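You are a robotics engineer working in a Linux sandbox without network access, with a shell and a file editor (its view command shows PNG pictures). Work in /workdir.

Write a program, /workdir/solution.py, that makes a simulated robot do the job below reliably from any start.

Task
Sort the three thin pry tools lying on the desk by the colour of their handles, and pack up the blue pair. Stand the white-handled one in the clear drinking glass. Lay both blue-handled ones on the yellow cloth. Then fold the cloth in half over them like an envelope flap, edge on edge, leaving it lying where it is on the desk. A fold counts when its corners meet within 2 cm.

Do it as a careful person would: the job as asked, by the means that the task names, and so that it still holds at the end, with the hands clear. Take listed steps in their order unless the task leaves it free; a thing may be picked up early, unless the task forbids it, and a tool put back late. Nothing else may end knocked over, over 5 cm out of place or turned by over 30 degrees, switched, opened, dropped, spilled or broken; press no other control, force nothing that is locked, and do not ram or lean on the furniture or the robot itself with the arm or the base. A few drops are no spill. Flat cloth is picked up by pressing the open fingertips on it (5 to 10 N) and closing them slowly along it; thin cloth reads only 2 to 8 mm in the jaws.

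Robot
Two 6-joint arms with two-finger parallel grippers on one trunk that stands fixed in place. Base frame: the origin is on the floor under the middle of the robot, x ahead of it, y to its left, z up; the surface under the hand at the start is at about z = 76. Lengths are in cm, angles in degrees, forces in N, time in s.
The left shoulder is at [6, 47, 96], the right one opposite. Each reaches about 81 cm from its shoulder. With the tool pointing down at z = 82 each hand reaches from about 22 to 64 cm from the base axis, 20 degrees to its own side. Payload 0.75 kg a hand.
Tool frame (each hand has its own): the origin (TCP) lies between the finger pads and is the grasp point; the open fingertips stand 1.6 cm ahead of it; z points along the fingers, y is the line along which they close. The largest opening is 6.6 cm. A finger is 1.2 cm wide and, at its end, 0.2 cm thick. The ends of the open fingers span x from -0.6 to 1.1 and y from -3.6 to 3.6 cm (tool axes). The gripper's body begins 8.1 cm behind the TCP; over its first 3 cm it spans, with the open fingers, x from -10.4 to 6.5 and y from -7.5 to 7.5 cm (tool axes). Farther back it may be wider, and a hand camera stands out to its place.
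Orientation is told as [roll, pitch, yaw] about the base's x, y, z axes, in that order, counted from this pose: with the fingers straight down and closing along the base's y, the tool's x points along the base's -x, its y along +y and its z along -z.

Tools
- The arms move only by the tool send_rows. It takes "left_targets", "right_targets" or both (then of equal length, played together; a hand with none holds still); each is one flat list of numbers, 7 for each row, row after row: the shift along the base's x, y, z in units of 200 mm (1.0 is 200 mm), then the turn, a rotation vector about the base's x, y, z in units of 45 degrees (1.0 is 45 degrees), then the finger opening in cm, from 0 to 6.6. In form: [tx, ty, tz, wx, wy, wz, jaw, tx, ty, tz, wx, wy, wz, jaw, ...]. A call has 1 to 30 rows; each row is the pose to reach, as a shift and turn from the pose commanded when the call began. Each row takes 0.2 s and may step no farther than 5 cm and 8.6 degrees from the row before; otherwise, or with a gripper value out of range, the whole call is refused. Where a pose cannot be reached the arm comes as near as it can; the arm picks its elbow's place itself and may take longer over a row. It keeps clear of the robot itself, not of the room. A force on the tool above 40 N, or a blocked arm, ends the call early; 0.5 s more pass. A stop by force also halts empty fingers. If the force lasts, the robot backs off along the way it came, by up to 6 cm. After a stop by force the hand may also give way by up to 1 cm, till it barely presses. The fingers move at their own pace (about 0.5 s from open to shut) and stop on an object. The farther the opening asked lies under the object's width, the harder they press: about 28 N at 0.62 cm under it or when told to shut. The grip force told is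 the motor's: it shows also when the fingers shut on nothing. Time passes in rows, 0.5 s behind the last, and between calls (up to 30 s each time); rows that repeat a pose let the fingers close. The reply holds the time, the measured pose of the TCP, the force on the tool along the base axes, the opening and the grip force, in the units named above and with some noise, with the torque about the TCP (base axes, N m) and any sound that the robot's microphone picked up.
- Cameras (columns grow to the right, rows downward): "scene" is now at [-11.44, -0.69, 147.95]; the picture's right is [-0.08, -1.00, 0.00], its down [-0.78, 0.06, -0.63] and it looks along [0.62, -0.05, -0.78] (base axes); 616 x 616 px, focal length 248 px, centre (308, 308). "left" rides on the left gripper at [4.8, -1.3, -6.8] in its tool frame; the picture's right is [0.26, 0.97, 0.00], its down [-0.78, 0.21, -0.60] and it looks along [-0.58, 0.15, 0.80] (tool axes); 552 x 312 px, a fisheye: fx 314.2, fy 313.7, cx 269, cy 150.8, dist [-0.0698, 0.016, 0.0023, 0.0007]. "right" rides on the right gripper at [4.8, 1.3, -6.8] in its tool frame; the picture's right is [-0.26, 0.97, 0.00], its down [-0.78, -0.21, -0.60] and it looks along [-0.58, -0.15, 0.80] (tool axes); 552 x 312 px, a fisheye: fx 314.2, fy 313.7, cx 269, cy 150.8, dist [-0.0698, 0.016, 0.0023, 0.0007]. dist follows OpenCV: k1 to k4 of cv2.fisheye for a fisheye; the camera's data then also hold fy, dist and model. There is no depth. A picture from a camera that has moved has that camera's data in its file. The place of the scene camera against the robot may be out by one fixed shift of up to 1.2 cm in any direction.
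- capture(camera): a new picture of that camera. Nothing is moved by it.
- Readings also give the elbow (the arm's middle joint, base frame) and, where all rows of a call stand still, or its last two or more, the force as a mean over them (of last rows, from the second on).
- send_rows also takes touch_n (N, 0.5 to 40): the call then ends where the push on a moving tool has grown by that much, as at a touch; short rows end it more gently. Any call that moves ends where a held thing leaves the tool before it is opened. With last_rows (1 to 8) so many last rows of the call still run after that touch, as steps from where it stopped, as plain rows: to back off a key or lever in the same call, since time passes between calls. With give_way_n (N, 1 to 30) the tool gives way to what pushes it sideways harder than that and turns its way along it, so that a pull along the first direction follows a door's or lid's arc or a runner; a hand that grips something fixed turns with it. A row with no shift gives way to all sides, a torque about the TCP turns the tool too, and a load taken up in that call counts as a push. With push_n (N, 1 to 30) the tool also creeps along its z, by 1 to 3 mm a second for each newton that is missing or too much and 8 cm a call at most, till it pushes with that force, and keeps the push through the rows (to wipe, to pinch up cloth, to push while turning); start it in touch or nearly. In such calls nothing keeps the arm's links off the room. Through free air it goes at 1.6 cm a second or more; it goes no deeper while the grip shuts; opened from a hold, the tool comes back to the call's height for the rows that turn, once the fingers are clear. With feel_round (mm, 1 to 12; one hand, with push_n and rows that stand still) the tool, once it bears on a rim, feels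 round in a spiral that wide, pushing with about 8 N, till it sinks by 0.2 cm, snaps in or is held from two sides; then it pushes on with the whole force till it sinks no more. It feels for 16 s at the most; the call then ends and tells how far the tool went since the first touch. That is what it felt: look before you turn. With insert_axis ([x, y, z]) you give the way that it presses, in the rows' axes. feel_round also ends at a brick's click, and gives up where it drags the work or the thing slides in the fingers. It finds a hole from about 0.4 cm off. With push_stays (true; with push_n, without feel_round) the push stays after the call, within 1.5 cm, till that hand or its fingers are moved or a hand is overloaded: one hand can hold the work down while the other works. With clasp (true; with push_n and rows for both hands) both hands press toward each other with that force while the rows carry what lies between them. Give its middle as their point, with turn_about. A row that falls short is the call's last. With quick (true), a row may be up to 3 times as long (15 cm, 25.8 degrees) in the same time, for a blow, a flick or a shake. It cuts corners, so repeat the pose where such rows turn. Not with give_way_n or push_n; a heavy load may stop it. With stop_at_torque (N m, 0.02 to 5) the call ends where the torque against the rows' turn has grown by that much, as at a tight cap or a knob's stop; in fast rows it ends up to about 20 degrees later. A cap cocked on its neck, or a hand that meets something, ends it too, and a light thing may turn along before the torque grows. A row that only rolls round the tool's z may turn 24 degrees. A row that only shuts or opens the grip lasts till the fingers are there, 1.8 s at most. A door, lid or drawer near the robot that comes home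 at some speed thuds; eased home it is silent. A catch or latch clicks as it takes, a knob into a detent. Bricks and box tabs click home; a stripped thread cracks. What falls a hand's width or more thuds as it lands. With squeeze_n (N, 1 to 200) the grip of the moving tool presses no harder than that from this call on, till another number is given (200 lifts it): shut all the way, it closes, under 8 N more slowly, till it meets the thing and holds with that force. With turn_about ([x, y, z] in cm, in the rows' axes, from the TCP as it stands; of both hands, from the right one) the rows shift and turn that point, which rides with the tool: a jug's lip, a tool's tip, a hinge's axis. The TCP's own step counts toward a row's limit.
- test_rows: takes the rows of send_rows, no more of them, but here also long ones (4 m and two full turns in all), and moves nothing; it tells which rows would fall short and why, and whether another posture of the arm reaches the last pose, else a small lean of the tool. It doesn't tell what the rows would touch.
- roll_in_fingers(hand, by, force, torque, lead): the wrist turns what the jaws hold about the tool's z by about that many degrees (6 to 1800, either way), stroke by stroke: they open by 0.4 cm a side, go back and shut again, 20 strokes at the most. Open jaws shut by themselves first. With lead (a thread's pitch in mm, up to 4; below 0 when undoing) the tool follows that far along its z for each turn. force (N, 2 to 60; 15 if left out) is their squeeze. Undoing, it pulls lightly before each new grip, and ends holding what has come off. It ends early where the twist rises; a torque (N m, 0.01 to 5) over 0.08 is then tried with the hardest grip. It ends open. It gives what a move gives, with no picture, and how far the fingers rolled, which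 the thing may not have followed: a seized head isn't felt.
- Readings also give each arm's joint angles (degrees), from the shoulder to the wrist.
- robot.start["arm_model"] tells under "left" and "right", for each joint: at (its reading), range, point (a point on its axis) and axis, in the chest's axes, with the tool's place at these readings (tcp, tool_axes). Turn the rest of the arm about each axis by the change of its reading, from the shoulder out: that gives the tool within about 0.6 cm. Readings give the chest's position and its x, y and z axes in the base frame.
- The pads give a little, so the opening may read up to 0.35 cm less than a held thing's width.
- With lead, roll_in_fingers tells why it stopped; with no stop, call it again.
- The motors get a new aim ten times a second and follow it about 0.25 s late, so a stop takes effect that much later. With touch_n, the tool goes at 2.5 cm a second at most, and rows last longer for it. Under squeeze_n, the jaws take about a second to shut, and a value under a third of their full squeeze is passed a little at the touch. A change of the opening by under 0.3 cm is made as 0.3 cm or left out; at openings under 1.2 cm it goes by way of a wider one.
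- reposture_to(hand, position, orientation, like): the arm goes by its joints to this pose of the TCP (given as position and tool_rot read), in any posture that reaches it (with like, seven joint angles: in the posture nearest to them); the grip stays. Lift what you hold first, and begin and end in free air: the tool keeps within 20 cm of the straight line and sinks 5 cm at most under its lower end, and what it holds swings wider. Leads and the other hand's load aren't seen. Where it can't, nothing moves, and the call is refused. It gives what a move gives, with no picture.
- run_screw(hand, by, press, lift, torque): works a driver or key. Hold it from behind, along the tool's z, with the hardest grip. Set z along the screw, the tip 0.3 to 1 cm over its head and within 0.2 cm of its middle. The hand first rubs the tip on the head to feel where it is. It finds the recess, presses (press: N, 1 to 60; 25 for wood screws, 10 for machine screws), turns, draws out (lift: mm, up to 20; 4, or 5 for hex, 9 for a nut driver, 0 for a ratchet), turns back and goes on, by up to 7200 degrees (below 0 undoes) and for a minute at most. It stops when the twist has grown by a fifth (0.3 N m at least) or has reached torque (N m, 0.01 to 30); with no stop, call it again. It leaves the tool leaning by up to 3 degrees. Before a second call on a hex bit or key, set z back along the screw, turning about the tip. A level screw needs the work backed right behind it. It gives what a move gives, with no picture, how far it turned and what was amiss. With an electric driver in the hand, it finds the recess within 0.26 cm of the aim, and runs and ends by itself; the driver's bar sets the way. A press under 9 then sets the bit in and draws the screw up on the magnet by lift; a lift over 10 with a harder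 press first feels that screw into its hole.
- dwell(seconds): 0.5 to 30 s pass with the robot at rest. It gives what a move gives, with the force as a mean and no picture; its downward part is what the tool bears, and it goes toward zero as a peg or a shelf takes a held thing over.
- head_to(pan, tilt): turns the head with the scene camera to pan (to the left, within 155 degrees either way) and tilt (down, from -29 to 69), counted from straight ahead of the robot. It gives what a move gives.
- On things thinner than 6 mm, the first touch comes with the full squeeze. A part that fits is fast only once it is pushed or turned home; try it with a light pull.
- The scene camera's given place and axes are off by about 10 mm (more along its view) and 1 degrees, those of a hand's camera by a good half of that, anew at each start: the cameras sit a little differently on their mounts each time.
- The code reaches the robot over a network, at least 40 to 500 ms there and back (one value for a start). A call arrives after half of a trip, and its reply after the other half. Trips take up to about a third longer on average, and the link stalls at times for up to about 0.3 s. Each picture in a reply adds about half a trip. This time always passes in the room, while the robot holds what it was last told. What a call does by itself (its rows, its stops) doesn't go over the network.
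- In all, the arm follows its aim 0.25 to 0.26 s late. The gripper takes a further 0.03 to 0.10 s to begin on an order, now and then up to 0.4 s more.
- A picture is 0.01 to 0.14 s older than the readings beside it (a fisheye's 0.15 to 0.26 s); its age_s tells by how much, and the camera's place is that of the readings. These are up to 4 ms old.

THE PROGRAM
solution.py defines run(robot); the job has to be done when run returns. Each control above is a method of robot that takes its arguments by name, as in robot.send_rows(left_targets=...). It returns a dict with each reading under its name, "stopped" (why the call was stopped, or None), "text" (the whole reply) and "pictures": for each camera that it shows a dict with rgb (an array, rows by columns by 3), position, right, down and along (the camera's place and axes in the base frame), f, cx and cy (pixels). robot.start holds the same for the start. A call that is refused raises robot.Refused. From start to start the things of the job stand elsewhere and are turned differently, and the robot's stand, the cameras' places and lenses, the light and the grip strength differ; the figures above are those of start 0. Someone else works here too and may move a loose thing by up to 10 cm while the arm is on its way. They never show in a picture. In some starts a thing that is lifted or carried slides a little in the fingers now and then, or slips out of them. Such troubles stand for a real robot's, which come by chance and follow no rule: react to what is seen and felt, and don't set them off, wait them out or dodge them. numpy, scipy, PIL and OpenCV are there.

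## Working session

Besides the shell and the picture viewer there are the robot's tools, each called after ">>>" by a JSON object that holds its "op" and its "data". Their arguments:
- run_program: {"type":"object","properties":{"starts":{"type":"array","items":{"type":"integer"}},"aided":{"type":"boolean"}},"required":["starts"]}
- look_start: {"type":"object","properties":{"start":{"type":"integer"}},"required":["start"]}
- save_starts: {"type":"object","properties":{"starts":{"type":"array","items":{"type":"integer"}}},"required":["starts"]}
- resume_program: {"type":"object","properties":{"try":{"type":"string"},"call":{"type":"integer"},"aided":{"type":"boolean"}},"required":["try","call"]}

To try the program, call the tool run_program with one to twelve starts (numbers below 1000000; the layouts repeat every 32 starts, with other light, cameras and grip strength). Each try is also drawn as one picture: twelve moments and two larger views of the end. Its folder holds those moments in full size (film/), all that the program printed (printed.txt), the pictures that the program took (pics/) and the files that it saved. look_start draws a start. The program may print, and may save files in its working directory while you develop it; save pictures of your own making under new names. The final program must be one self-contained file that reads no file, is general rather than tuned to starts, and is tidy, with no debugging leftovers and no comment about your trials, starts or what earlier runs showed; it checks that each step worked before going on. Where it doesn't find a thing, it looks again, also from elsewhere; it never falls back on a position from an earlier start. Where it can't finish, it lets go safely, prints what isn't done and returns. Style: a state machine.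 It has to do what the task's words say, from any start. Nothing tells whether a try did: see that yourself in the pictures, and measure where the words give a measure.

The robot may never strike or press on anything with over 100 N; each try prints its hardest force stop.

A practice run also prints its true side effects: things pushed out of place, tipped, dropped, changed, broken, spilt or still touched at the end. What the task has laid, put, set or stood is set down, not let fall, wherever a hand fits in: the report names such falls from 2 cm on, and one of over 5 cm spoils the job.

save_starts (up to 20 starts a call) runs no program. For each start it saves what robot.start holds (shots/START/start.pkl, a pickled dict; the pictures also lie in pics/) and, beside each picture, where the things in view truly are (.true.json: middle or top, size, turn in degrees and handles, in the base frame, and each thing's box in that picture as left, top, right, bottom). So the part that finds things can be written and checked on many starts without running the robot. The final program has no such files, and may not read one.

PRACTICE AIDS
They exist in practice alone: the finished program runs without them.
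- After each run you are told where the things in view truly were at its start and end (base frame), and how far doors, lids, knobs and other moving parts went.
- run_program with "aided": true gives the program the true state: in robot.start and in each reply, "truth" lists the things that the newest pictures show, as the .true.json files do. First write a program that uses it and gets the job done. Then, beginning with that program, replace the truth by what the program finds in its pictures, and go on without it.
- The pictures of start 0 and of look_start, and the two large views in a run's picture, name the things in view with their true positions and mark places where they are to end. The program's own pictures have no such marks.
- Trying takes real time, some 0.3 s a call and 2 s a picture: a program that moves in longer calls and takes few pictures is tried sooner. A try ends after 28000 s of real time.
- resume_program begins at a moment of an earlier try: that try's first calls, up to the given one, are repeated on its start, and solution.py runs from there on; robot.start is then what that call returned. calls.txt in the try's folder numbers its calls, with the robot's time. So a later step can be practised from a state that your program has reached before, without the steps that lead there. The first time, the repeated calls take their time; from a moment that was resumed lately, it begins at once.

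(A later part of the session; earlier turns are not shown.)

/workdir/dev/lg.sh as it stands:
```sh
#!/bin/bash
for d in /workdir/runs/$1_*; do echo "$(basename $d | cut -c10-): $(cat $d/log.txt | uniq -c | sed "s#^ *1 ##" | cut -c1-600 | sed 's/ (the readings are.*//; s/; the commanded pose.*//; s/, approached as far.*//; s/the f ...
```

>>> {"op": "run_program", "data": {"starts": [747,779,843,875,907,939,1170,1202,1234,1266,1298,1330], "aided": true}}

```text
start 747: the program ran to its end; ended at 516 s after 387 calls; force stops 0; side effects: none; picture: runs/074_start747/film.png
truly, at the start (base frame, cm): pry tool middle [59.6, -32.7, 76.4], turned -135.0 degrees; beaker top [64.9, -51.4, 77.2], turned 140.0 degrees; pry tool middle [56.0, -36.2, 76.4], turned -135.0 degrees; microfibre cloth middle [44.5, -61.9, 76.3], its own corners [[44.8, -38.2, 76.3], [21.8, -61.0, 76.4], [44.1, -84.4, 76.5], [67.0, -61.7, 76.7]], 100% lying open; pry tool middle [52.5, -39.8, 76.4], turned -135.0 degrees; right desk area top [44.6, -61.8, 76.0], turned -135.0 degrees
truly, at the end (base frame, cm): pry tool middle [66.0, -51.1, 82.6], turned 48.0 degrees; beaker top [64.9, -51.4, 77.2], turned 140.0 degrees; microfibre cloth middle [37.4, -55.7, 76.9], its own corners [[45.4, -39.1, 76.3], [22.3, -61.1, 76.3], [20.7, -60.9, 76.9], [44.7, -39.9, 77.4]], 50% lying open; right desk area top [44.6, -61.8, 76.0], turned -135.0 degrees
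truly, parts that move: start button slides from 0 (shut) to 3 (open) mm: -0 at the start, -0 to -0 on the way, -0 at the end; select button slides from 0 (shut) to 3 (open) mm: -0 at the start, -0 to -0 on the way, -0 at the end; b button slides from 0 (shut) to 3 (open) mm: -0 at the start, -0 to -0 on the way, -0 at the end; joystick turns from 0 (shut) to -12 (open) degrees: -0 at the start, -0 to -0 on the way, -0 at the end; a button slides from 0 (shut) to 3 (open) mm: -0 at the start, -0 to -0 on the way, -0 at the end; arcade control panel turns from 0 (shut) to 75 (open) degrees: -0 at the start, -0 to -0 on the way, -0 at the end; r button slides from 0 (shut) to 3 (open) mm: -0 at the start, -0 to -0 on the way, -0 at the end; y button slides from 0 (shut) to 3 (open) mm: -0 at the start, -0 to -0 on the way, -0 at the end

start 779: the program ran to its end; ended at 566 s after 405 calls; force stops 0; side effects: none; picture: runs/074_start779/film.png
truly, at the start (base frame, cm): pry tool middle [59.6, -32.7, 76.4], turned -135.0 degrees; beaker top [64.8, -51.4, 77.2], turned 140.0 degrees; pry tool middle [56.0, -36.2, 76.4], turned -135.0 degrees; microfibre cloth middle [44.5, -61.9, 76.3], its own corners [[44.8, -38.3, 76.3], [21.8, -61.0, 76.4], [44.1, -84.4, 76.5], [67.0, -61.7, 76.7]], 100% lying open; pry tool middle [52.5, -39.8, 76.4], turned -135.0 degrees; right desk area top [44.5, -61.8, 76.0], turned -135.0 degrees
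truly, at the end (base frame, cm): pry tool middle [65.7, -50.6, 82.6], turned -122.0 degrees; beaker top [64.8, -51.4, 77.2], turned 140.0 degrees; microfibre cloth middle [38.2, -55.7, 76.7], its own corners [[45.8, -39.2, 76.3], [22.1, -60.8, 76.3], [20.7, -59.9, 76.6], [44.7, -38.7, 76.8]], 54% lying open; pry tool middle [38.2, -56.8, 76.8], turned -61.0 degrees; right desk area top [44.5, -61.8, 76.0], turned -135.0 degrees
truly, parts that move: joystick turns from 0 (shut) to -12 (open) degrees: -0 at the start, -0 to -0 on the way, -0 at the end; arcade control panel turns from 0 (shut) to 75 (open) degrees: -0 at the start, -0 to -0 on the way, -0 at the end; start button slides from 0 (shut) to 3 (open) mm: -0 at the start, -0 to -0 on the way, -0 at the end; select button slides from 0 (shut) to 3 (open) mm: -0 at the start, -0 to -0 on the way, -0 at the end; b button slides from 0 (shut) to 3 (open) mm: -0 at the start, -0 to -0 on the way, -0 at the end; a button slides from 0 (shut) to 3 (open) mm: -0 at the start, -0 to -0 on the way, -0 at the end; r button slides from 0 (shut) to 3 (open) mm: -0 at the start, -0 to -0 on the way, -0 at the end; y button slides from 0 (shut) to 3 (open) mm: -0 at the start, -0 to -0 on the way, -0 at the end

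start 843: the program ran to its end; ended at 516 s after 354 calls; force stops 0; side effects: none; picture: runs/074_start843/film.png
truly, at the start (base frame, cm): pry tool middle [59.6, -32.7, 76.4], turned -135.0 degrees; beaker top [64.8, -51.4, 77.2], turned 140.0 degrees; pry tool middle [56.0, -36.2, 76.4], turned -135.0 degrees; microfibre cloth middle [44.5, -61.9, 76.3], its own corners [[44.8, -38.3, 76.3], [21.8, -61.0, 76.4], [44.1, -84.4, 76.5], [67.0, -61.7, 76.7]], 100% lying open; pry tool middle [52.5, -39.8, 76.4], turned -135.0 degrees; right desk area top [44.5, -61.8, 76.0], turned -135.0 degrees; rinsing glass middle [64.8, -51.4, 80.6], turned 140.0 degrees
truly, at the end (base frame, cm): pry tool middle [65.8, -50.9, 82.6], turned 94.0 degrees; beaker top [64.8, -51.4, 77.2], turned 140.0 degrees; pry tool middle [37.4, -58.0, 76.8], turned -55.0 degrees; microfibre cloth middle [37.4, -55.5, 76.9], its own corners [[46.0, -39.4, 76.3], [22.1, -60.2, 76.3], [20.4, -59.9, 77.1], [45.3, -39.9, 76.9]], 51% lying open; pry tool middle [38.7, -59.9, 76.8], turned -54.0 degrees; right desk area top [44.5, -61.8, 76.0], turned -135.0 degrees
truly, parts that move: start button slides from 0 (shut) to 3 (open) mm: -0 at the start, -0 to -0 on the way, -0 at the end; select button slides from 0 (shut) to 3 (open) mm: -0 at the start, -0 to -0 on the way, -0 at the end; b button slides from 0 (shut) to 3 (open) mm: -0 at the start, -0 to -0 on the way, -0 at the end; joystick turns from 0 (shut) to -12 (open) degrees: -0 at the start, -0 to -0 on the way, -0 at the end; a button slides from 0 (shut) to 3 (open) mm: -0 at the start, -0 to -0 on the way, -0 at the end; arcade control panel turns from 0 (shut) to 75 (open) degrees: -0 at the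 start, -0 to -0 on the way, -0 at the end; r button slides from 0 (shut) to 3 (open) mm: -0 at the start, -0 to -0 on the way, -0 at the end; y button slides from 0 (shut) to 3 (open) mm: -0 at the start, -0 to -0 on the way, -0 at the end

start 875: the program ran to its end; ended at 429 s after 356 calls; force stops 0; side effects: none; picture: runs/074_start875/film.png
truly, at the start (base frame, cm): pry tool middle [59.6, -32.7, 76.4], turned -135.0 degrees; beaker top [64.8, -51.4, 77.2], turned 140.0 degrees; pry tool middle [56.0, -36.2, 76.4], turned -135.0 degrees; microfibre cloth middle [44.5, -61.9, 76.3], its own corners [[44.8, -38.3, 76.3], [21.8, -61.0, 76.4], [44.1, -84.4, 76.5], [67.0, -61.7, 76.7]], 100% lying open; pry tool middle [52.5, -39.8, 76.4], turned -135.0 degrees; right desk area top [44.5, -61.8, 76.0], turned -135.0 degrees; rinsing glass middle [64.8, -51.4, 80.6], turned 140.0 degrees
truly, at the end (base frame, cm): pry tool middle [65.9, -51.1, 82.6], turned 149.0 degrees; beaker top [64.8, -51.4, 77.2], turned 140.0 degrees; microfibre cloth middle [38.3, -56.2, 76.7], its own corners [[46.1, -39.3, 76.3], [22.1, -60.5, 76.3], [20.9, -61.1, 76.9], [44.5, -39.4, 76.9]], 54% lying open; right desk area top [44.5, -61.8, 76.0], turned -135.0 degrees
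truly, parts that move: task lamp switch slides from 0 (shut) to 7 (open) mm: 0 at the start, 0 to 0 on the way, 0 at the end; start button slides from 0 (shut) to 3 (open) mm: -0 at the start, -0 to -0 on the way, -0 at the end; select button slides from 0 (shut) to 3 (open) mm: -0 at the start, -0 to -0 on the way, -0 at the end; b button slides from 0 (shut) to 3 (open) mm: -0 at the start, -0 to -0 on the way, -0 at the end; joystick turns from 0 (shut) to -12 (open) degrees: -0 at the start, -0 to -0 on the way, -0 at the end; a button slides from 0 (shut) to 3 (open) mm: -0 at the start, -0 to -0 on the way, -0 at the end; arcade control panel turns from 0 (shut) to 75 (open) degrees: -0 at the start, -0 to -0 on the way, -0 at the end; r button slides from 0 (shut) to 3 (open) mm: -0 at the start, -0 to -0 on the way, -0 at the end

start 907: the program ran to its end; ended at 400 s after 367 calls; force stops 0; side effects: none; picture: runs/074_start907/film.png
truly, at the start (base frame, cm): pry tool middle [59.6, -32.7, 76.4], turned -135.0 degrees; beaker top [64.8, -51.4, 77.2], turned 140.0 degrees; pry tool middle [56.0, -36.2, 76.4], turned -135.0 degrees; microfibre cloth middle [44.5, -61.9, 76.3], its own corners [[44.8, -38.3, 76.3], [21.8, -61.0, 76.4], [44.1, -84.4, 76.5], [67.0, -61.7, 76.7]], 100% lying open; pry tool middle [52.5, -39.8, 76.4], turned -135.0 degrees; right desk area top [44.5, -61.8, 76.0], turned -135.0 degrees; rinsing glass middle [64.8, -51.4, 80.6], turned 140.0 degrees
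truly, at the end (base frame, cm): pry tool middle [65.9, -51.1, 82.6], turned 0.0 degrees; beaker top [64.8, -51.4, 77.2], turned 140.0 degrees; microfibre cloth middle [37.9, -55.7, 76.8], its own corners [[45.8, -39.1, 76.3], [22.2, -60.6, 76.3], [20.8, -60.1, 76.7], [45.2, -40.0, 77.7]], 52% lying open; pry tool middle [37.5, -57.1, 76.8], turned -60.0 degrees; right desk area top [44.5, -61.8, 76.0], turned -135.0 degrees
truly, parts that move: task lamp switch slides from 0 (shut) to 7 (open) mm: 0 at the start, 0 to 0 on the way, 0 at the end; start button slides from 0 (shut) to 3 (open) mm: -0 at the start, -0 to -0 on the way, -0 at the end; joystick turns from 0 (shut) to -12 (open) degrees: -0 at the start, -0 to -0 on the way, -0 at the end; arcade control panel turns from 0 (shut) to 75 (open) degrees: -0 at the start, -0 to -0 on the way, -0 at the end; select button slides from 0 (shut) to 3 (open) mm: -0 at the start, -0 to -0 on the way, -0 at the end; b button slides from 0 (shut) to 3 (open) mm: -0 at the start, -0 to -0 on the way, -0 at the end; a button slides from 0 (shut) to 3 (open) mm: -0 at the start, -0 to -0 on the way, -0 at the end; r button slides from 0 (shut) to 3 (open) mm: -0 at the start, -0 to -0 on the way, -0 at the end

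start 939: the program ran to its end; ended at 560 s after 377 calls; force stops 0; side effects: none; picture: runs/074_start939/film.png
truly, at the start (base frame, cm): pry tool middle [59.6, -32.7, 76.4], turned -135.0 degrees; beaker top [64.8, -51.4, 77.2], turned 140.0 degrees; pry tool middle [56.0, -36.2, 76.4], turned -135.0 degrees; microfibre cloth middle [44.5, -61.9, 76.3], its own corners [[44.8, -38.3, 76.3], [21.8, -61.0, 76.4], [44.1, -84.4, 76.5], [67.0, -61.7, 76.7]], 100% lying open; pry tool middle [52.5, -39.8, 76.4], turned -135.0 degrees; right desk area top [44.5, -61.8, 76.0], turned -135.0 degrees; rinsing glass middle [64.8, -51.4, 80.6], turned 140.0 degrees
truly, at the end (base frame, cm): pry tool middle [66.0, -51.1, 82.6], turned 93.0 degrees; beaker top [64.8, -51.4, 77.2], turned 140.0 degrees; microfibre cloth middle [37.7, -55.4, 76.9], its own corners [[46.1, -39.4, 76.3], [22.0, -60.5, 76.3], [20.6, -59.3, 76.4], [45.8, -39.9, 77.1]], 51% lying open; pry tool middle [38.2, -59.1, 76.8], turned -58.0 degrees; right desk area top [44.5, -61.8, 76.0], turned -135.0 degrees
truly, parts that move: start button slides from 0 (shut) to 3 (open) mm: -0 at the start, -0 to -0 on the way, -0 at the end; b button slides from 0 (shut) to 3 (open) mm: -0 at the start, -0 to -0 on the way, -0 at the end; a button slides from 0 (shut) to 3 (open) mm: -0 at the start, -0 to -0 on the way, -0 at the end; joystick turns from 0 (shut) to -12 (open) degrees: -0 at the start, -0 to -0 on the way, -0 at the end; arcade control panel turns from 0 (shut) to 75 (open) degrees: -0 at the start, -0 to -0 on the way, -0 at the end; y button slides from 0 (shut) to 3 (open) mm: -0 at the start, -0 to -0 on the way, -0 at the end; x button slides from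 0 (shut) to 3 (open) mm: -0 at the start, -0 to -0 on the way, -0 at the end; l button slides from 0 (shut) to 3 (open) mm: -0 at the start, -0 to -0 on the way, -0 at the end

start 1170: the program ran to its end; ended at 443 s after 352 calls; force stops 0; side effects: none; picture: runs/074_start1170/film.png
truly, at the start (base frame, cm): pry tool middle [59.6, -32.7, 76.4], turned -135.0 degrees; beaker top [64.9, -49.8, 77.2], turned 30.0 degrees; pry tool middle [56.0, -36.2, 76.4], turned -135.0 degrees; microfibre cloth middle [44.5, -61.9, 76.3], its own corners [[44.8, -38.3, 76.3], [21.8, -61.0, 76.4], [44.1, -84.4, 76.5], [67.0, -61.7, 76.7]], 100% lying open; pry tool middle [52.5, -39.8, 76.4], turned -135.0 degrees; right desk area top [44.5, -61.8, 76.0], turned -135.0 degrees; rinsing glass middle [64.9, -49.8, 80.6], turned 30.0 degrees
truly, at the end (base frame, cm): pry tool middle [65.5, -48.8, 82.6], turned -168.0 degrees; beaker top [64.9, -49.8, 77.2], turned 30.0 degrees; microfibre cloth middle [38.5, -56.1, 76.7], its own corners [[45.5, -39.1, 76.3], [22.1, -61.0, 76.3], [21.1, -60.4, 77.1], [45.5, -39.4, 77.1]], 53% lying open; right desk area top [44.5, -61.8, 76.0], turned -135.0 degrees; rinsing glass middle [64.9, -49.8, 80.6], turned 30.0 degrees
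truly, parts that move: task lamp switch slides from 0 (shut) to 7 (open) mm: 0 at the start, 0 to 0 on the way, 0 at the end; start button slides from 0 (shut) to 3 (open) mm: -0 at the start, -0 to -0 on the way, -0 at the end; select button slides from 0 (shut) to 3 (open) mm: -0 at the start, -0 to -0 on the way, -0 at the end; b button slides from 0 (shut) to 3 (open) mm: -0 at the start, -0 to -0 on the way, -0 at the end; joystick turns from 0 (shut) to -12 (open) degrees: -0 at the start, -0 to -0 on the way, -0 at the end; arcade control panel turns from 0 (shut) to 75 (open) degrees: -0 at the start, -0 to -0 on the way, -0 at the end; y button slides from 0 (shut) to 3 (open) mm: -0 at the start, -0 to -0 on the way, -0 at the end; a button slides from 0 (shut) to 3 (open) mm: -0 at the start, -0 to -0 on the way, -0 at the end

start 1202: the program ran to its end; ended at 473 s after 383 calls; force stops 0; side effects: none; picture: runs/074_start1202/film.png
truly, at the start (base frame, cm): pry tool middle [59.6, -32.7, 76.4], turned -135.0 degrees; beaker top [64.9, -49.8, 77.2], turned 30.0 degrees; pry tool middle [56.0, -36.2, 76.4], turned -135.0 degrees; microfibre cloth middle [44.5, -61.9, 76.3], its own corners [[44.8, -38.3, 76.3], [21.8, -61.0, 76.4], [44.1, -84.4, 76.5], [67.0, -61.7, 76.7]], 100% lying open; pry tool middle [52.5, -39.8, 76.4], turned -135.0 degrees; right desk area top [44.5, -61.8, 76.0], turned -135.0 degrees
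truly, at the end (base frame, cm): pry tool middle [65.2, -48.7, 82.6], turned -14.0 degrees; beaker top [64.9, -49.8, 77.2], turned 30.0 degrees; microfibre cloth middle [38.5, -56.0, 76.7], its own corners [[45.7, -39.2, 76.3], [22.1, -60.9, 76.3], [21.3, -59.8, 77.1], [45.8, -39.3, 77.0]], 53% lying open; right desk area top [44.5, -61.8, 76.0], turned -135.0 degrees; rinsing glass middle [64.9, -49.8, 80.6], turned 30.0 degrees
truly, parts that move: joystick turns from 0 (shut) to -12 (open) degrees: -0 at the start, -0 to -0 on the way, -0 at the end; arcade control panel turns from 0 (shut) to 75 (open) degrees: -0 at the start, -0 to -0 on the way, -0 at the end; r button slides from 0 (shut) to 3 (open) mm: -0 at the start, -0 to -0 on the way, -0 at the end; start button slides from 0 (shut) to 3 (open) mm: -0 at the start, -0 to -0 on the way, -0 at the end; select button slides from 0 (shut) to 3 (open) mm: -0 at the start, -0 to -0 on the way, -0 at the end; b button slides from 0 (shut) to 3 (open) mm: -0 at the start, -0 to -0 on the way, -0 at the end; a button slides from 0 (shut) to 3 (open) mm: -0 at the start, -0 to -0 on the way, -0 at the end; y button slides from 0 (shut) to 3 (open) mm: -0 at the start, -0 to -0 on the way, -0 at the end

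start 1234: the program ran to its end; ended at 372 s after 335 calls; force stops 0; side effects: none; picture: runs/074_start1234/film.png
truly, at the start (base frame, cm): pry tool middle [59.6, -32.7, 76.4], turned -135.0 degrees; beaker top [64.9, -49.8, 77.2], turned 30.0 degrees; pry tool middle [56.0, -36.2, 76.4], turned -135.0 degrees; microfibre cloth middle [44.5, -61.9, 76.3], its own corners [[44.8, -38.3, 76.3], [21.8, -61.0, 76.4], [44.1, -84.4, 76.5], [67.0, -61.7, 76.7]], 100% lying open; pry tool middle [52.5, -39.8, 76.4], turned -135.0 degrees; right desk area top [44.5, -61.8, 76.0], turned -135.0 degrees
truly, at the end (base frame, cm): pry tool middle [65.4, -48.7, 82.6], turned 65.0 degrees; beaker top [64.9, -49.8, 77.2], turned 30.0 degrees; pry tool middle [39.3, -57.6, 76.8], turned -48.0 degrees; microfibre cloth middle [38.8, -55.6, 76.7], its own corners [[45.9, -39.3, 76.3], [21.8, -60.5, 76.4], [21.7, -58.2, 76.5], [46.6, -39.1, 77.4]], 53% lying open; right desk area top [44.5, -61.8, 76.0], turned -135.0 degrees; rinsing glass middle [64.9, -49.8, 80.6], turned 30.0 degrees
truly, parts that move: joystick turns from 0 (shut) to -12 (open) degrees: -0 at the start, -0 to -0 on the way, -0 at the end; arcade control panel turns from 0 (shut) to 75 (open) degrees: -0 at the start, -0 to -0 on the way, -0 at the end; select button slides from 0 (shut) to 3 (open) mm: -0 at the start, -0 to -0 on the way, -0 at the end; start button slides from 0 (shut) to 3 (open) mm: -0 at the start, -0 to -0 on the way, -0 at the end; b button slides from 0 (shut) to 3 (open) mm: -0 at the start, -0 to -0 on the way, -0 at the end; a button slides from 0 (shut) to 3 (open) mm: -0 at the start, -0 to -0 on the way, -0 at the end; r button slides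 from 0 (shut) to 3 (open) mm: -0 at the start, -0 to -0 on the way, -0 at the end; y button slides from 0 (shut) to 3 (open) mm: -0 at the start, -0 to -0 on the way, -0 at the end

start 1266: the program ran to its end; ended at 471 s after 361 calls; force stops 0; side effects: none; picture: runs/074_start1266/film.png
truly, at the start (base frame, cm): pry tool middle [59.6, -32.7, 76.4], turned -135.0 degrees; beaker top [64.9, -49.8, 77.2], turned 30.0 degrees; pry tool middle [56.0, -36.2, 76.4], turned -135.0 degrees; microfibre cloth middle [44.5, -61.9, 76.3], its own corners [[44.8, -38.3, 76.3], [21.8, -61.0, 76.4], [44.1, -84.4, 76.5], [67.0, -61.7, 76.7]], 100% lying open; pry tool middle [52.5, -39.8, 76.4], turned -135.0 degrees; right desk area top [44.5, -61.8, 76.0], turned -135.0 degrees; rinsing glass middle [64.9, -49.8, 80.6], turned 30.0 degrees
truly, at the end (base frame, cm): pry tool middle [65.2, -48.6, 82.6], turned 12.0 degrees; beaker top [64.9, -49.8, 77.2], turned 30.0 degrees; microfibre cloth middle [38.9, -55.7, 76.7], its own corners [[45.5, -38.9, 76.3], [22.0, -60.9, 76.4], [21.9, -59.5, 76.8], [46.2, -38.8, 77.0]], 53% lying open; pry tool middle [37.2, -55.4, 76.8], turned -46.0 degrees; right desk area top [44.5, -61.8, 76.0], turned -135.0 degrees; rinsing glass middle [64.9, -49.8, 80.6], turned 30.0 degrees
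truly, parts that move: task lamp switch slides from 0 (shut) to 7 (open) mm: 0 at the start, 0 to 0 on the way, 0 at the end; joystick turns from 0 (shut) to -12 (open) degrees: -0 at the start, -0 to -0 on the way, -0 at the end; arcade control panel turns from 0 (shut) to 75 (open) degrees: -0 at the start, -0 to -0 on the way, -0 at the end; r button slides from 0 (shut) to 3 (open) mm: -0 at the start, -0 to -0 on the way, -0 at the end; start button slides from 0 (shut) to 3 (open) mm: -0 at the start, -0 to -0 on the way, -0 at the end; select button slides from 0 (shut) to 3 (open) mm: -0 at the start, -0 to -0 on the way, -0 at the end; b button slides from 0 (shut) to 3 (open) mm: -0 at the start, -0 to -0 on the way, -0 at the end; a button slides from 0 (shut) to 3 (open) mm: -0 at the start, -0 to -0 on the way, -0 at the end

start 1298: the program ran to its end; ended at 622 s after 471 calls; force stops 0; side effects: none; picture: runs/074_start1298/film.png
truly, at the start (base frame, cm): pry tool middle [59.6, -32.7, 76.4], turned -135.0 degrees; beaker top [64.9, -49.8, 77.2], turned 30.0 degrees; pry tool middle [56.0, -36.2, 76.4], turned -135.0 degrees; microfibre cloth middle [44.5, -61.9, 76.3], its own corners [[44.8, -38.3, 76.3], [21.8, -61.0, 76.4], [44.1, -84.4, 76.5], [67.0, -61.7, 76.7]], 100% lying open; pry tool middle [52.5, -39.8, 76.4], turned -135.0 degrees; right desk area top [44.5, -61.8, 76.0], turned -135.0 degrees; rinsing glass middle [64.9, -49.8, 80.6], turned 30.0 degrees; task lamp switch middle [41.3, -85.4, 78.8], slid to 0.0 (shut 0.0, open 0.7)
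truly, at the end (base frame, cm): pry tool middle [65.2, -48.6, 82.6], turned 70.0 degrees; beaker top [64.9, -49.8, 77.2], turned 30.0 degrees; microfibre cloth middle [38.9, -56.1, 76.7], its own corners [[45.7, -39.1, 76.3], [21.8, -60.7, 76.5], [22.1, -60.0, 77.0], [46.3, -39.4, 77.0]], 51% lying open; right desk area top [44.5, -61.8, 76.0], turned -135.0 degrees; rinsing glass middle [64.9, -49.8, 80.6], turned 30.0 degrees
truly, parts that move: task lamp switch slides from 0 (shut) to 7 (open) mm: 0 at the start, 0 to 0 on the way, 0 at the end; select button slides from 0 (shut) to 3 (open) mm: -0 at the start, -0 to -0 on the way, -0 at the end; start button slides from 0 (shut) to 3 (open) mm: -0 at the start, -0 to -0 on the way, -0 at the end; b button slides from 0 (shut) to 3 (open) mm: -0 at the start, -0 to -0 on the way, -0 at the end; joystick turns from 0 (shut) to -12 (open) degrees: -0 at the start, -0 to -0 on the way, -0 at the end; arcade control panel turns from 0 (shut) to 75 (open) degrees: -0 at the start, -0 to -0 on the way, -0 at the end; y button slides from 0 (shut) to 3 (open) mm: -0 at the start, -0 to -0 on the way, -0 at the end; a button slides from 0 (shut) to 3 (open) mm: -0 at the start, -0 to -0 on the way, -0 at the end

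start 1330: the program ran to its end; ended at 408 s after 362 calls; force stops 0; side effects: none; picture: runs/074_start1330/film.png
truly, at the start (base frame, cm): pry tool middle [59.6, -32.7, 76.4], turned -135.0 degrees; beaker top [64.9, -49.8, 77.2], turned 30.0 degrees; pry tool middle [56.0, -36.2, 76.4], turned -135.0 degrees; microfibre cloth middle [44.5, -61.9, 76.3], its own corners [[44.8, -38.3, 76.3], [21.8, -61.0, 76.4], [44.1, -84.4, 76.5], [67.0, -61.7, 76.7]], 100% lying open; pry tool middle [52.5, -39.8, 76.4], turned -135.0 degrees; right desk area top [44.5, -61.8, 76.0], turned -135.0 degrees; rinsing glass middle [64.9, -49.8, 80.6], turned 30.0 degrees
truly, at the end (base frame, cm): pry tool middle [65.2, -48.6, 82.6], turned 67.0 degrees; beaker top [64.9, -49.8, 77.2], turned 30.0 degrees; microfibre cloth middle [38.7, -55.4, 76.7], its own corners [[46.2, -39.3, 76.3], [21.8, -60.3, 76.4], [21.6, -57.9, 76.0], [46.7, -39.1, 77.5]], 53% lying open; pry tool middle [36.8, -55.7, 76.8], turned -50.0 degrees; right desk area top [44.5, -61.8, 76.0], turned -135.0 degrees; rinsing glass middle [64.9, -49.8, 80.6], turned 30.0 degrees
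truly, parts that move: task lamp switch slides from 0 (shut) to 7 (open) mm: 0 at the start, 0 to 0 on the way, 0 at the end; start button slides from 0 (shut) to 3 (open) mm: -0 at the start, -0 to -0 on the way, -0 at the end; joystick turns from 0 (shut) to -12 (open) degrees: -0 at the start, -0 to -0 on the way, -0 at the end; arcade control panel turns from 0 (shut) to 75 (open) degrees: -0 at the start, -0 to -0 on the way, -0 at the end; select button slides from 0 (shut) to 3 (open) mm: -0 at the start, -0 to -0 on the way, -0 at the end; b button slides from 0 (shut) to 3 (open) mm: -0 at the start, -0 to -0 on the way, -0 at the end; a button slides from 0 (shut) to 3 (open) mm: -0 at the start, -0 to -0 on the way, -0 at the end; r button slides from 0 (shut) to 3 (open) mm: -0 at the start, -0 to -0 on the way, -0 at the end
```

```bash
cd /workdir; bash dev/lg.sh 074 | sed 's/ al [^g]* g0/ g0/; s/tip \[[^]]*\]//g; s/fmax.*//; s/drag \[[^]]*\] \[[^]]*\]//g; s/\[2[4-7][^]]*\]//g' | awk -F: '{print $1%32, $0}' | sort -n | cut -c1-400
```

```text
11 747: 10 g0.59/0/0.7 arch [0.9 0.9] held  [3. -2.5 3.]  LAID  [1.7 -5.2 1.6] 30.7 5.7  g0.46/0/0.0 arch [1.1 0.9] [0.7 -4.5 0.1] held [1. -2.4 2.8] [-1.2 -1.1 0.6]  LAID [0.1 -1.1 1.1] [-1.3 -1. 0.6] 1.5 1.7  Done. 
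11 779: 8 al 1.0 3.9 pick_white: the white tool is not where it was lean30 pick_white: something is under the fingers lean18 foot 80.6 [-0. 0.1 0.2] [3.7 -0.3 4.3] g0.21/0/0.7 arch [1.3 0.4] held  [3.1 -1.9 2.9]  LAID  [2. -4.7 1.8] 30.2 5.4  g0.32/0/0.0 arch [1.3 0.3] [0.6 -3.6 -0.1] held [1.2 -2.3 2.8] [-1.6 -0.5 0.3]  LAID [-1.1 -0.5 0.5] [-1.6 -0.5 0.3] 1.3 1.7  Done. 
11 843: 11 g0.26/0/0.7 arch [1.4 0.2] held  [3.1 -1.9 2.2]  LAID  [2.6 -5.2 1.6] 30.7 6.0  g0.49/0/0.0 arch [1.6 0.1] [0.8 -4.4 0.4] held [1. -2.4 3.] [-1.3 -1. 0.8]  LAID [-0.1 -0.9 0.6] [-1.4 -1.1 0.8] 1.0 1.9  Done. 
11 875: 7 g0.41/0/0.7 arch [1.6 0.3] held  [2.7 -2. 2.8]  LAID  [1.2 -4. 1.5] 29.7 4.5  g0.29/0/0.0 arch [1.6 0.2] [0.6 -3.2 0.1] held [0.8 -2.5 2.8] [-0.4 -1.3 0.6]  LAID [-1.1 -1.2 0.6] [-0.4 -1.3 0.6] 1.7 1.5  Done. 
11 907: 0 g0.73/0/0.7 arch [1.1 0.5] held  [2.5 -2.3 2.8]  LAID  [0.7 -4. 1.5] 29.9 4.3  g0.43/0/0.0 arch [1.2 0.4] [-0. -3.2 0.] held [0.9 -2.4 2.6] [-1.3 -0.7 0.4]  LAID [0.2 -1.1 1.4] [-1.3 -0.7 0.4] 1.8 1.5  Not done: fold the cloth 
11 939: 9 g0.82/0/0.7 arch [1.5 0.2] held  [2.9 -1.7 3.2]  LAID  [2.5 -5.3 1.7] 30.7 6.1  g0.5/0/0.0 arch [1.6 0.1] [1.1 -4.6 0.1] held [0.8 -2.4 2.8] [-1.8 -0.3 0.1]  LAID [0.2 -0.6 0.8] [-1.8 -0.3 0.1] 1.0 1.8  Done. 
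18 1170: 2 g0.55/0/0.7 arch [1.2 0.5] held  [3.7 -0.1 2.]  LAID  [1.5 -4.4 1.5] 29.7 4.9  g0.25/-0/0.0 arch [1.2 0.4] [0.4 -3.7 0.1] held [1.4 -1.9 2.7] [-1. -0.3 0.8]  LAID [0.2 -0.2 0.8] [-1.1 -0.3 0.8] 0.9 1.4  Done. 
18 1202: 6 g0.54/0/0.7 arch [1.5 0.4] held  [3.5 0. 1.8]  LAID  [2. -4.8 1.4] 29.9 5.4  g0.27/0/0.0 arch [1.5 0.3] [1. -4. 0.3] held [1.4 -1.9 2.6] [-1.4 0.1 0.8]  LAID [0.1 0. 0.7] [-1.4 0.1 0.8] 0.7 1.6  Done. 
18 1234: 5 g0.29/0/0.7 arch [2. -0.3] held  [3. 0.1 2.5]  LAID  [1.5 -2.6 1.8] 30.2 3.5  g0.41/0/0.0 arch [2.1 -0.3] [0.5 -1.8 0.2] held [1.1 -2.1 2.9] [-1.7 1.6 0.1]  LAID [0.4 0.6 1.1] [-1.7 1.6 0.1] 1.3 2.3  Done. 
18 1266: 1 g0.29/0/0.7 arch [1.7 0.1] held  [2.8 0.2 2.6]  LAID  [1.3 -2.5 1.8] 30.2 3.4  g0.59/0/0.0 arch [1.8 0.1] [0.4 -2. 0.1] held [1.5 -2.1 3.3] [-1.1 0.9 0.4]  LAID [0.4 0.6 0.7] [-1.1 0.9 0.4] 1.0 1.5  Done. 
18 1298: 4 al 2.0 1.1 foot 77.3 [0. -0. -0.1] [-17.1 4.4 3.8] check_white: the white tool is not to be seen in the glass 2 check_white: the white tool is not to be seen in the glass g0.71/0/0.7 arch [1.8 0.1] held  [3.3 0.1 2.7]  LAID  [2.1 -2.2 1.7] 30.0 3.4  g0.25/0/0.0 arch [1.8 -0.] [1.3 -1.8 0.4] held [1.6 -1.8 2.9] [-0.3 0.7 0.5]  LAID [0.6 0.2 0.7] [-0.3 0.7 0.5] 1.0 0.9  Done. 
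18 1330: 3 g0.53/0/0.7 arch [1.9 -0.3] held  [3. -0.3 2.9]  LAID  [1.5 -3.9 1.7] 30.6 4.5  g0.53/0/0.0 arch [2.1 -0.4] [0.6 -3.2 -0.1] held [1.3 -2.1 2.9] [-1.8 1.6 -0.4]  LAID [0.2 0.5 1.2] [-1.8 1.6 -0.4] 1.3 2.4  Done. 
```

```bash
cd /workdir; ls; ls dev; cat dev/final.sh; wc -l dev/m.py dev/v0.py dev/v1.py dev/v2.py dev/t.py
```

```text
__pycache__
dev
pics
runs
shots
solution.py
start0
a.png
armmodel.txt
c1.py
c10.py
c11.py
c12.py
c13.py
c14.py
c15.py
c16.py
c17.py
c18.py
c19.py
c2.py
c20.py
c3.py
c4.py
c5.py
c6.py
c7.py
c8.py
c9.py
cam.py
caps.py
d.py
ds.py
e1.py
e10.py
e11.py
e12.py
e13.py
e14.py
e15.py
e16.py
e2.py
e3.py
e4.py
e5.py
e6.py
e7.py
e8.py
e9.py
f0.py
f1.py
f2.py
final.sh
g1.py
g2.py
h.py
lg.sh
lib0.py
lib1.py
m.py
m0.png
m1.png
m2.png
m_053.py.bak
mk.sh
mk2.sh
mont.py
mont2.py
p.py
pl.py
pr.py
pv.py
pw.py
quiet.py
r.py
solution_029.py
solution_043.py
solution_048.py
solution_053.py
summ.py
t.py
t1.py
t2.py
t3.py
t4.py
t5.py
t6.py
t7.py
t8.py
t9.py
t_035.py.bak
t_040.py.bak
t_049.py.bak
t_053.py.bak
t_064.py.bak
tick
tr.py
v0.py
v1.py
v1_042.py.bak
v2.py
white.json
#!/bin/bash
cd /workdir/dev; cat m.py v0.py v1.py v2.py t.py > ../solution.py; cd ..; python3 -m py_compile solution.py
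awk 'length>120{print "long",NR": "$0}' solution.py
python3 - <<'P'
import ast,re,builtins
s=open('/workdir/solution.py').read(); t=ast.parse(s)
names=set()
for n in ast.walk(t):
    if isinstance(n,(ast.FunctionDef,ast.ClassDef)): names.add(n.name)
    elif isinstance(n,ast.Name) and isinstance(n.ctx,ast.Store): names.add(n.id)
    elif isinstance(n,ast.Attribute) and isinstance(n.ctx,ast.Store): names.add(n.attr)
    elif isinstance(n,ast.arg): names.add(n.arg)
    elif isinstance(n,ast.alias): names.add(n.asname or n.name)
loads={n.id for n in ast.walk(t) if isinstance(n,ast.Name) and isinstance(n.ctx,ast.Load)}|{n.attr for n in ast.walk(t) if isinstance(n,ast.Attribute) and isinstance(n.ctx,ast.Load)}
print('unused',sorted(names-loads)); print('undefined',sorted({n.id for n in ast.walk(t) if isinstance(n,ast.Name)}-names-set(dir(builtins))))
for f in ast.walk(t):
    if isinstance(f,ast.FunctionDef):
        st={n.id for n in ast.walk(f) if isinstance(n,ast.Name) and isinstance(n.ctx,ast.Store)}|{a.arg for a in f.args.args}
        ld={n.id for n in ast.walk(f) if isinstance(n,ast.Name) and isinstance(n.ctx,ast.Load)}
        if st-ld-{'_','self'}: print(f.name,st-ld-{'_','self'})
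print(len(s.splitlines()),'lines')
P
  298 dev/m.py
   97 dev/v0.py
  186 dev/v1.py
   78 dev/v2.py
  646 dev/t.py
 1305 total
```

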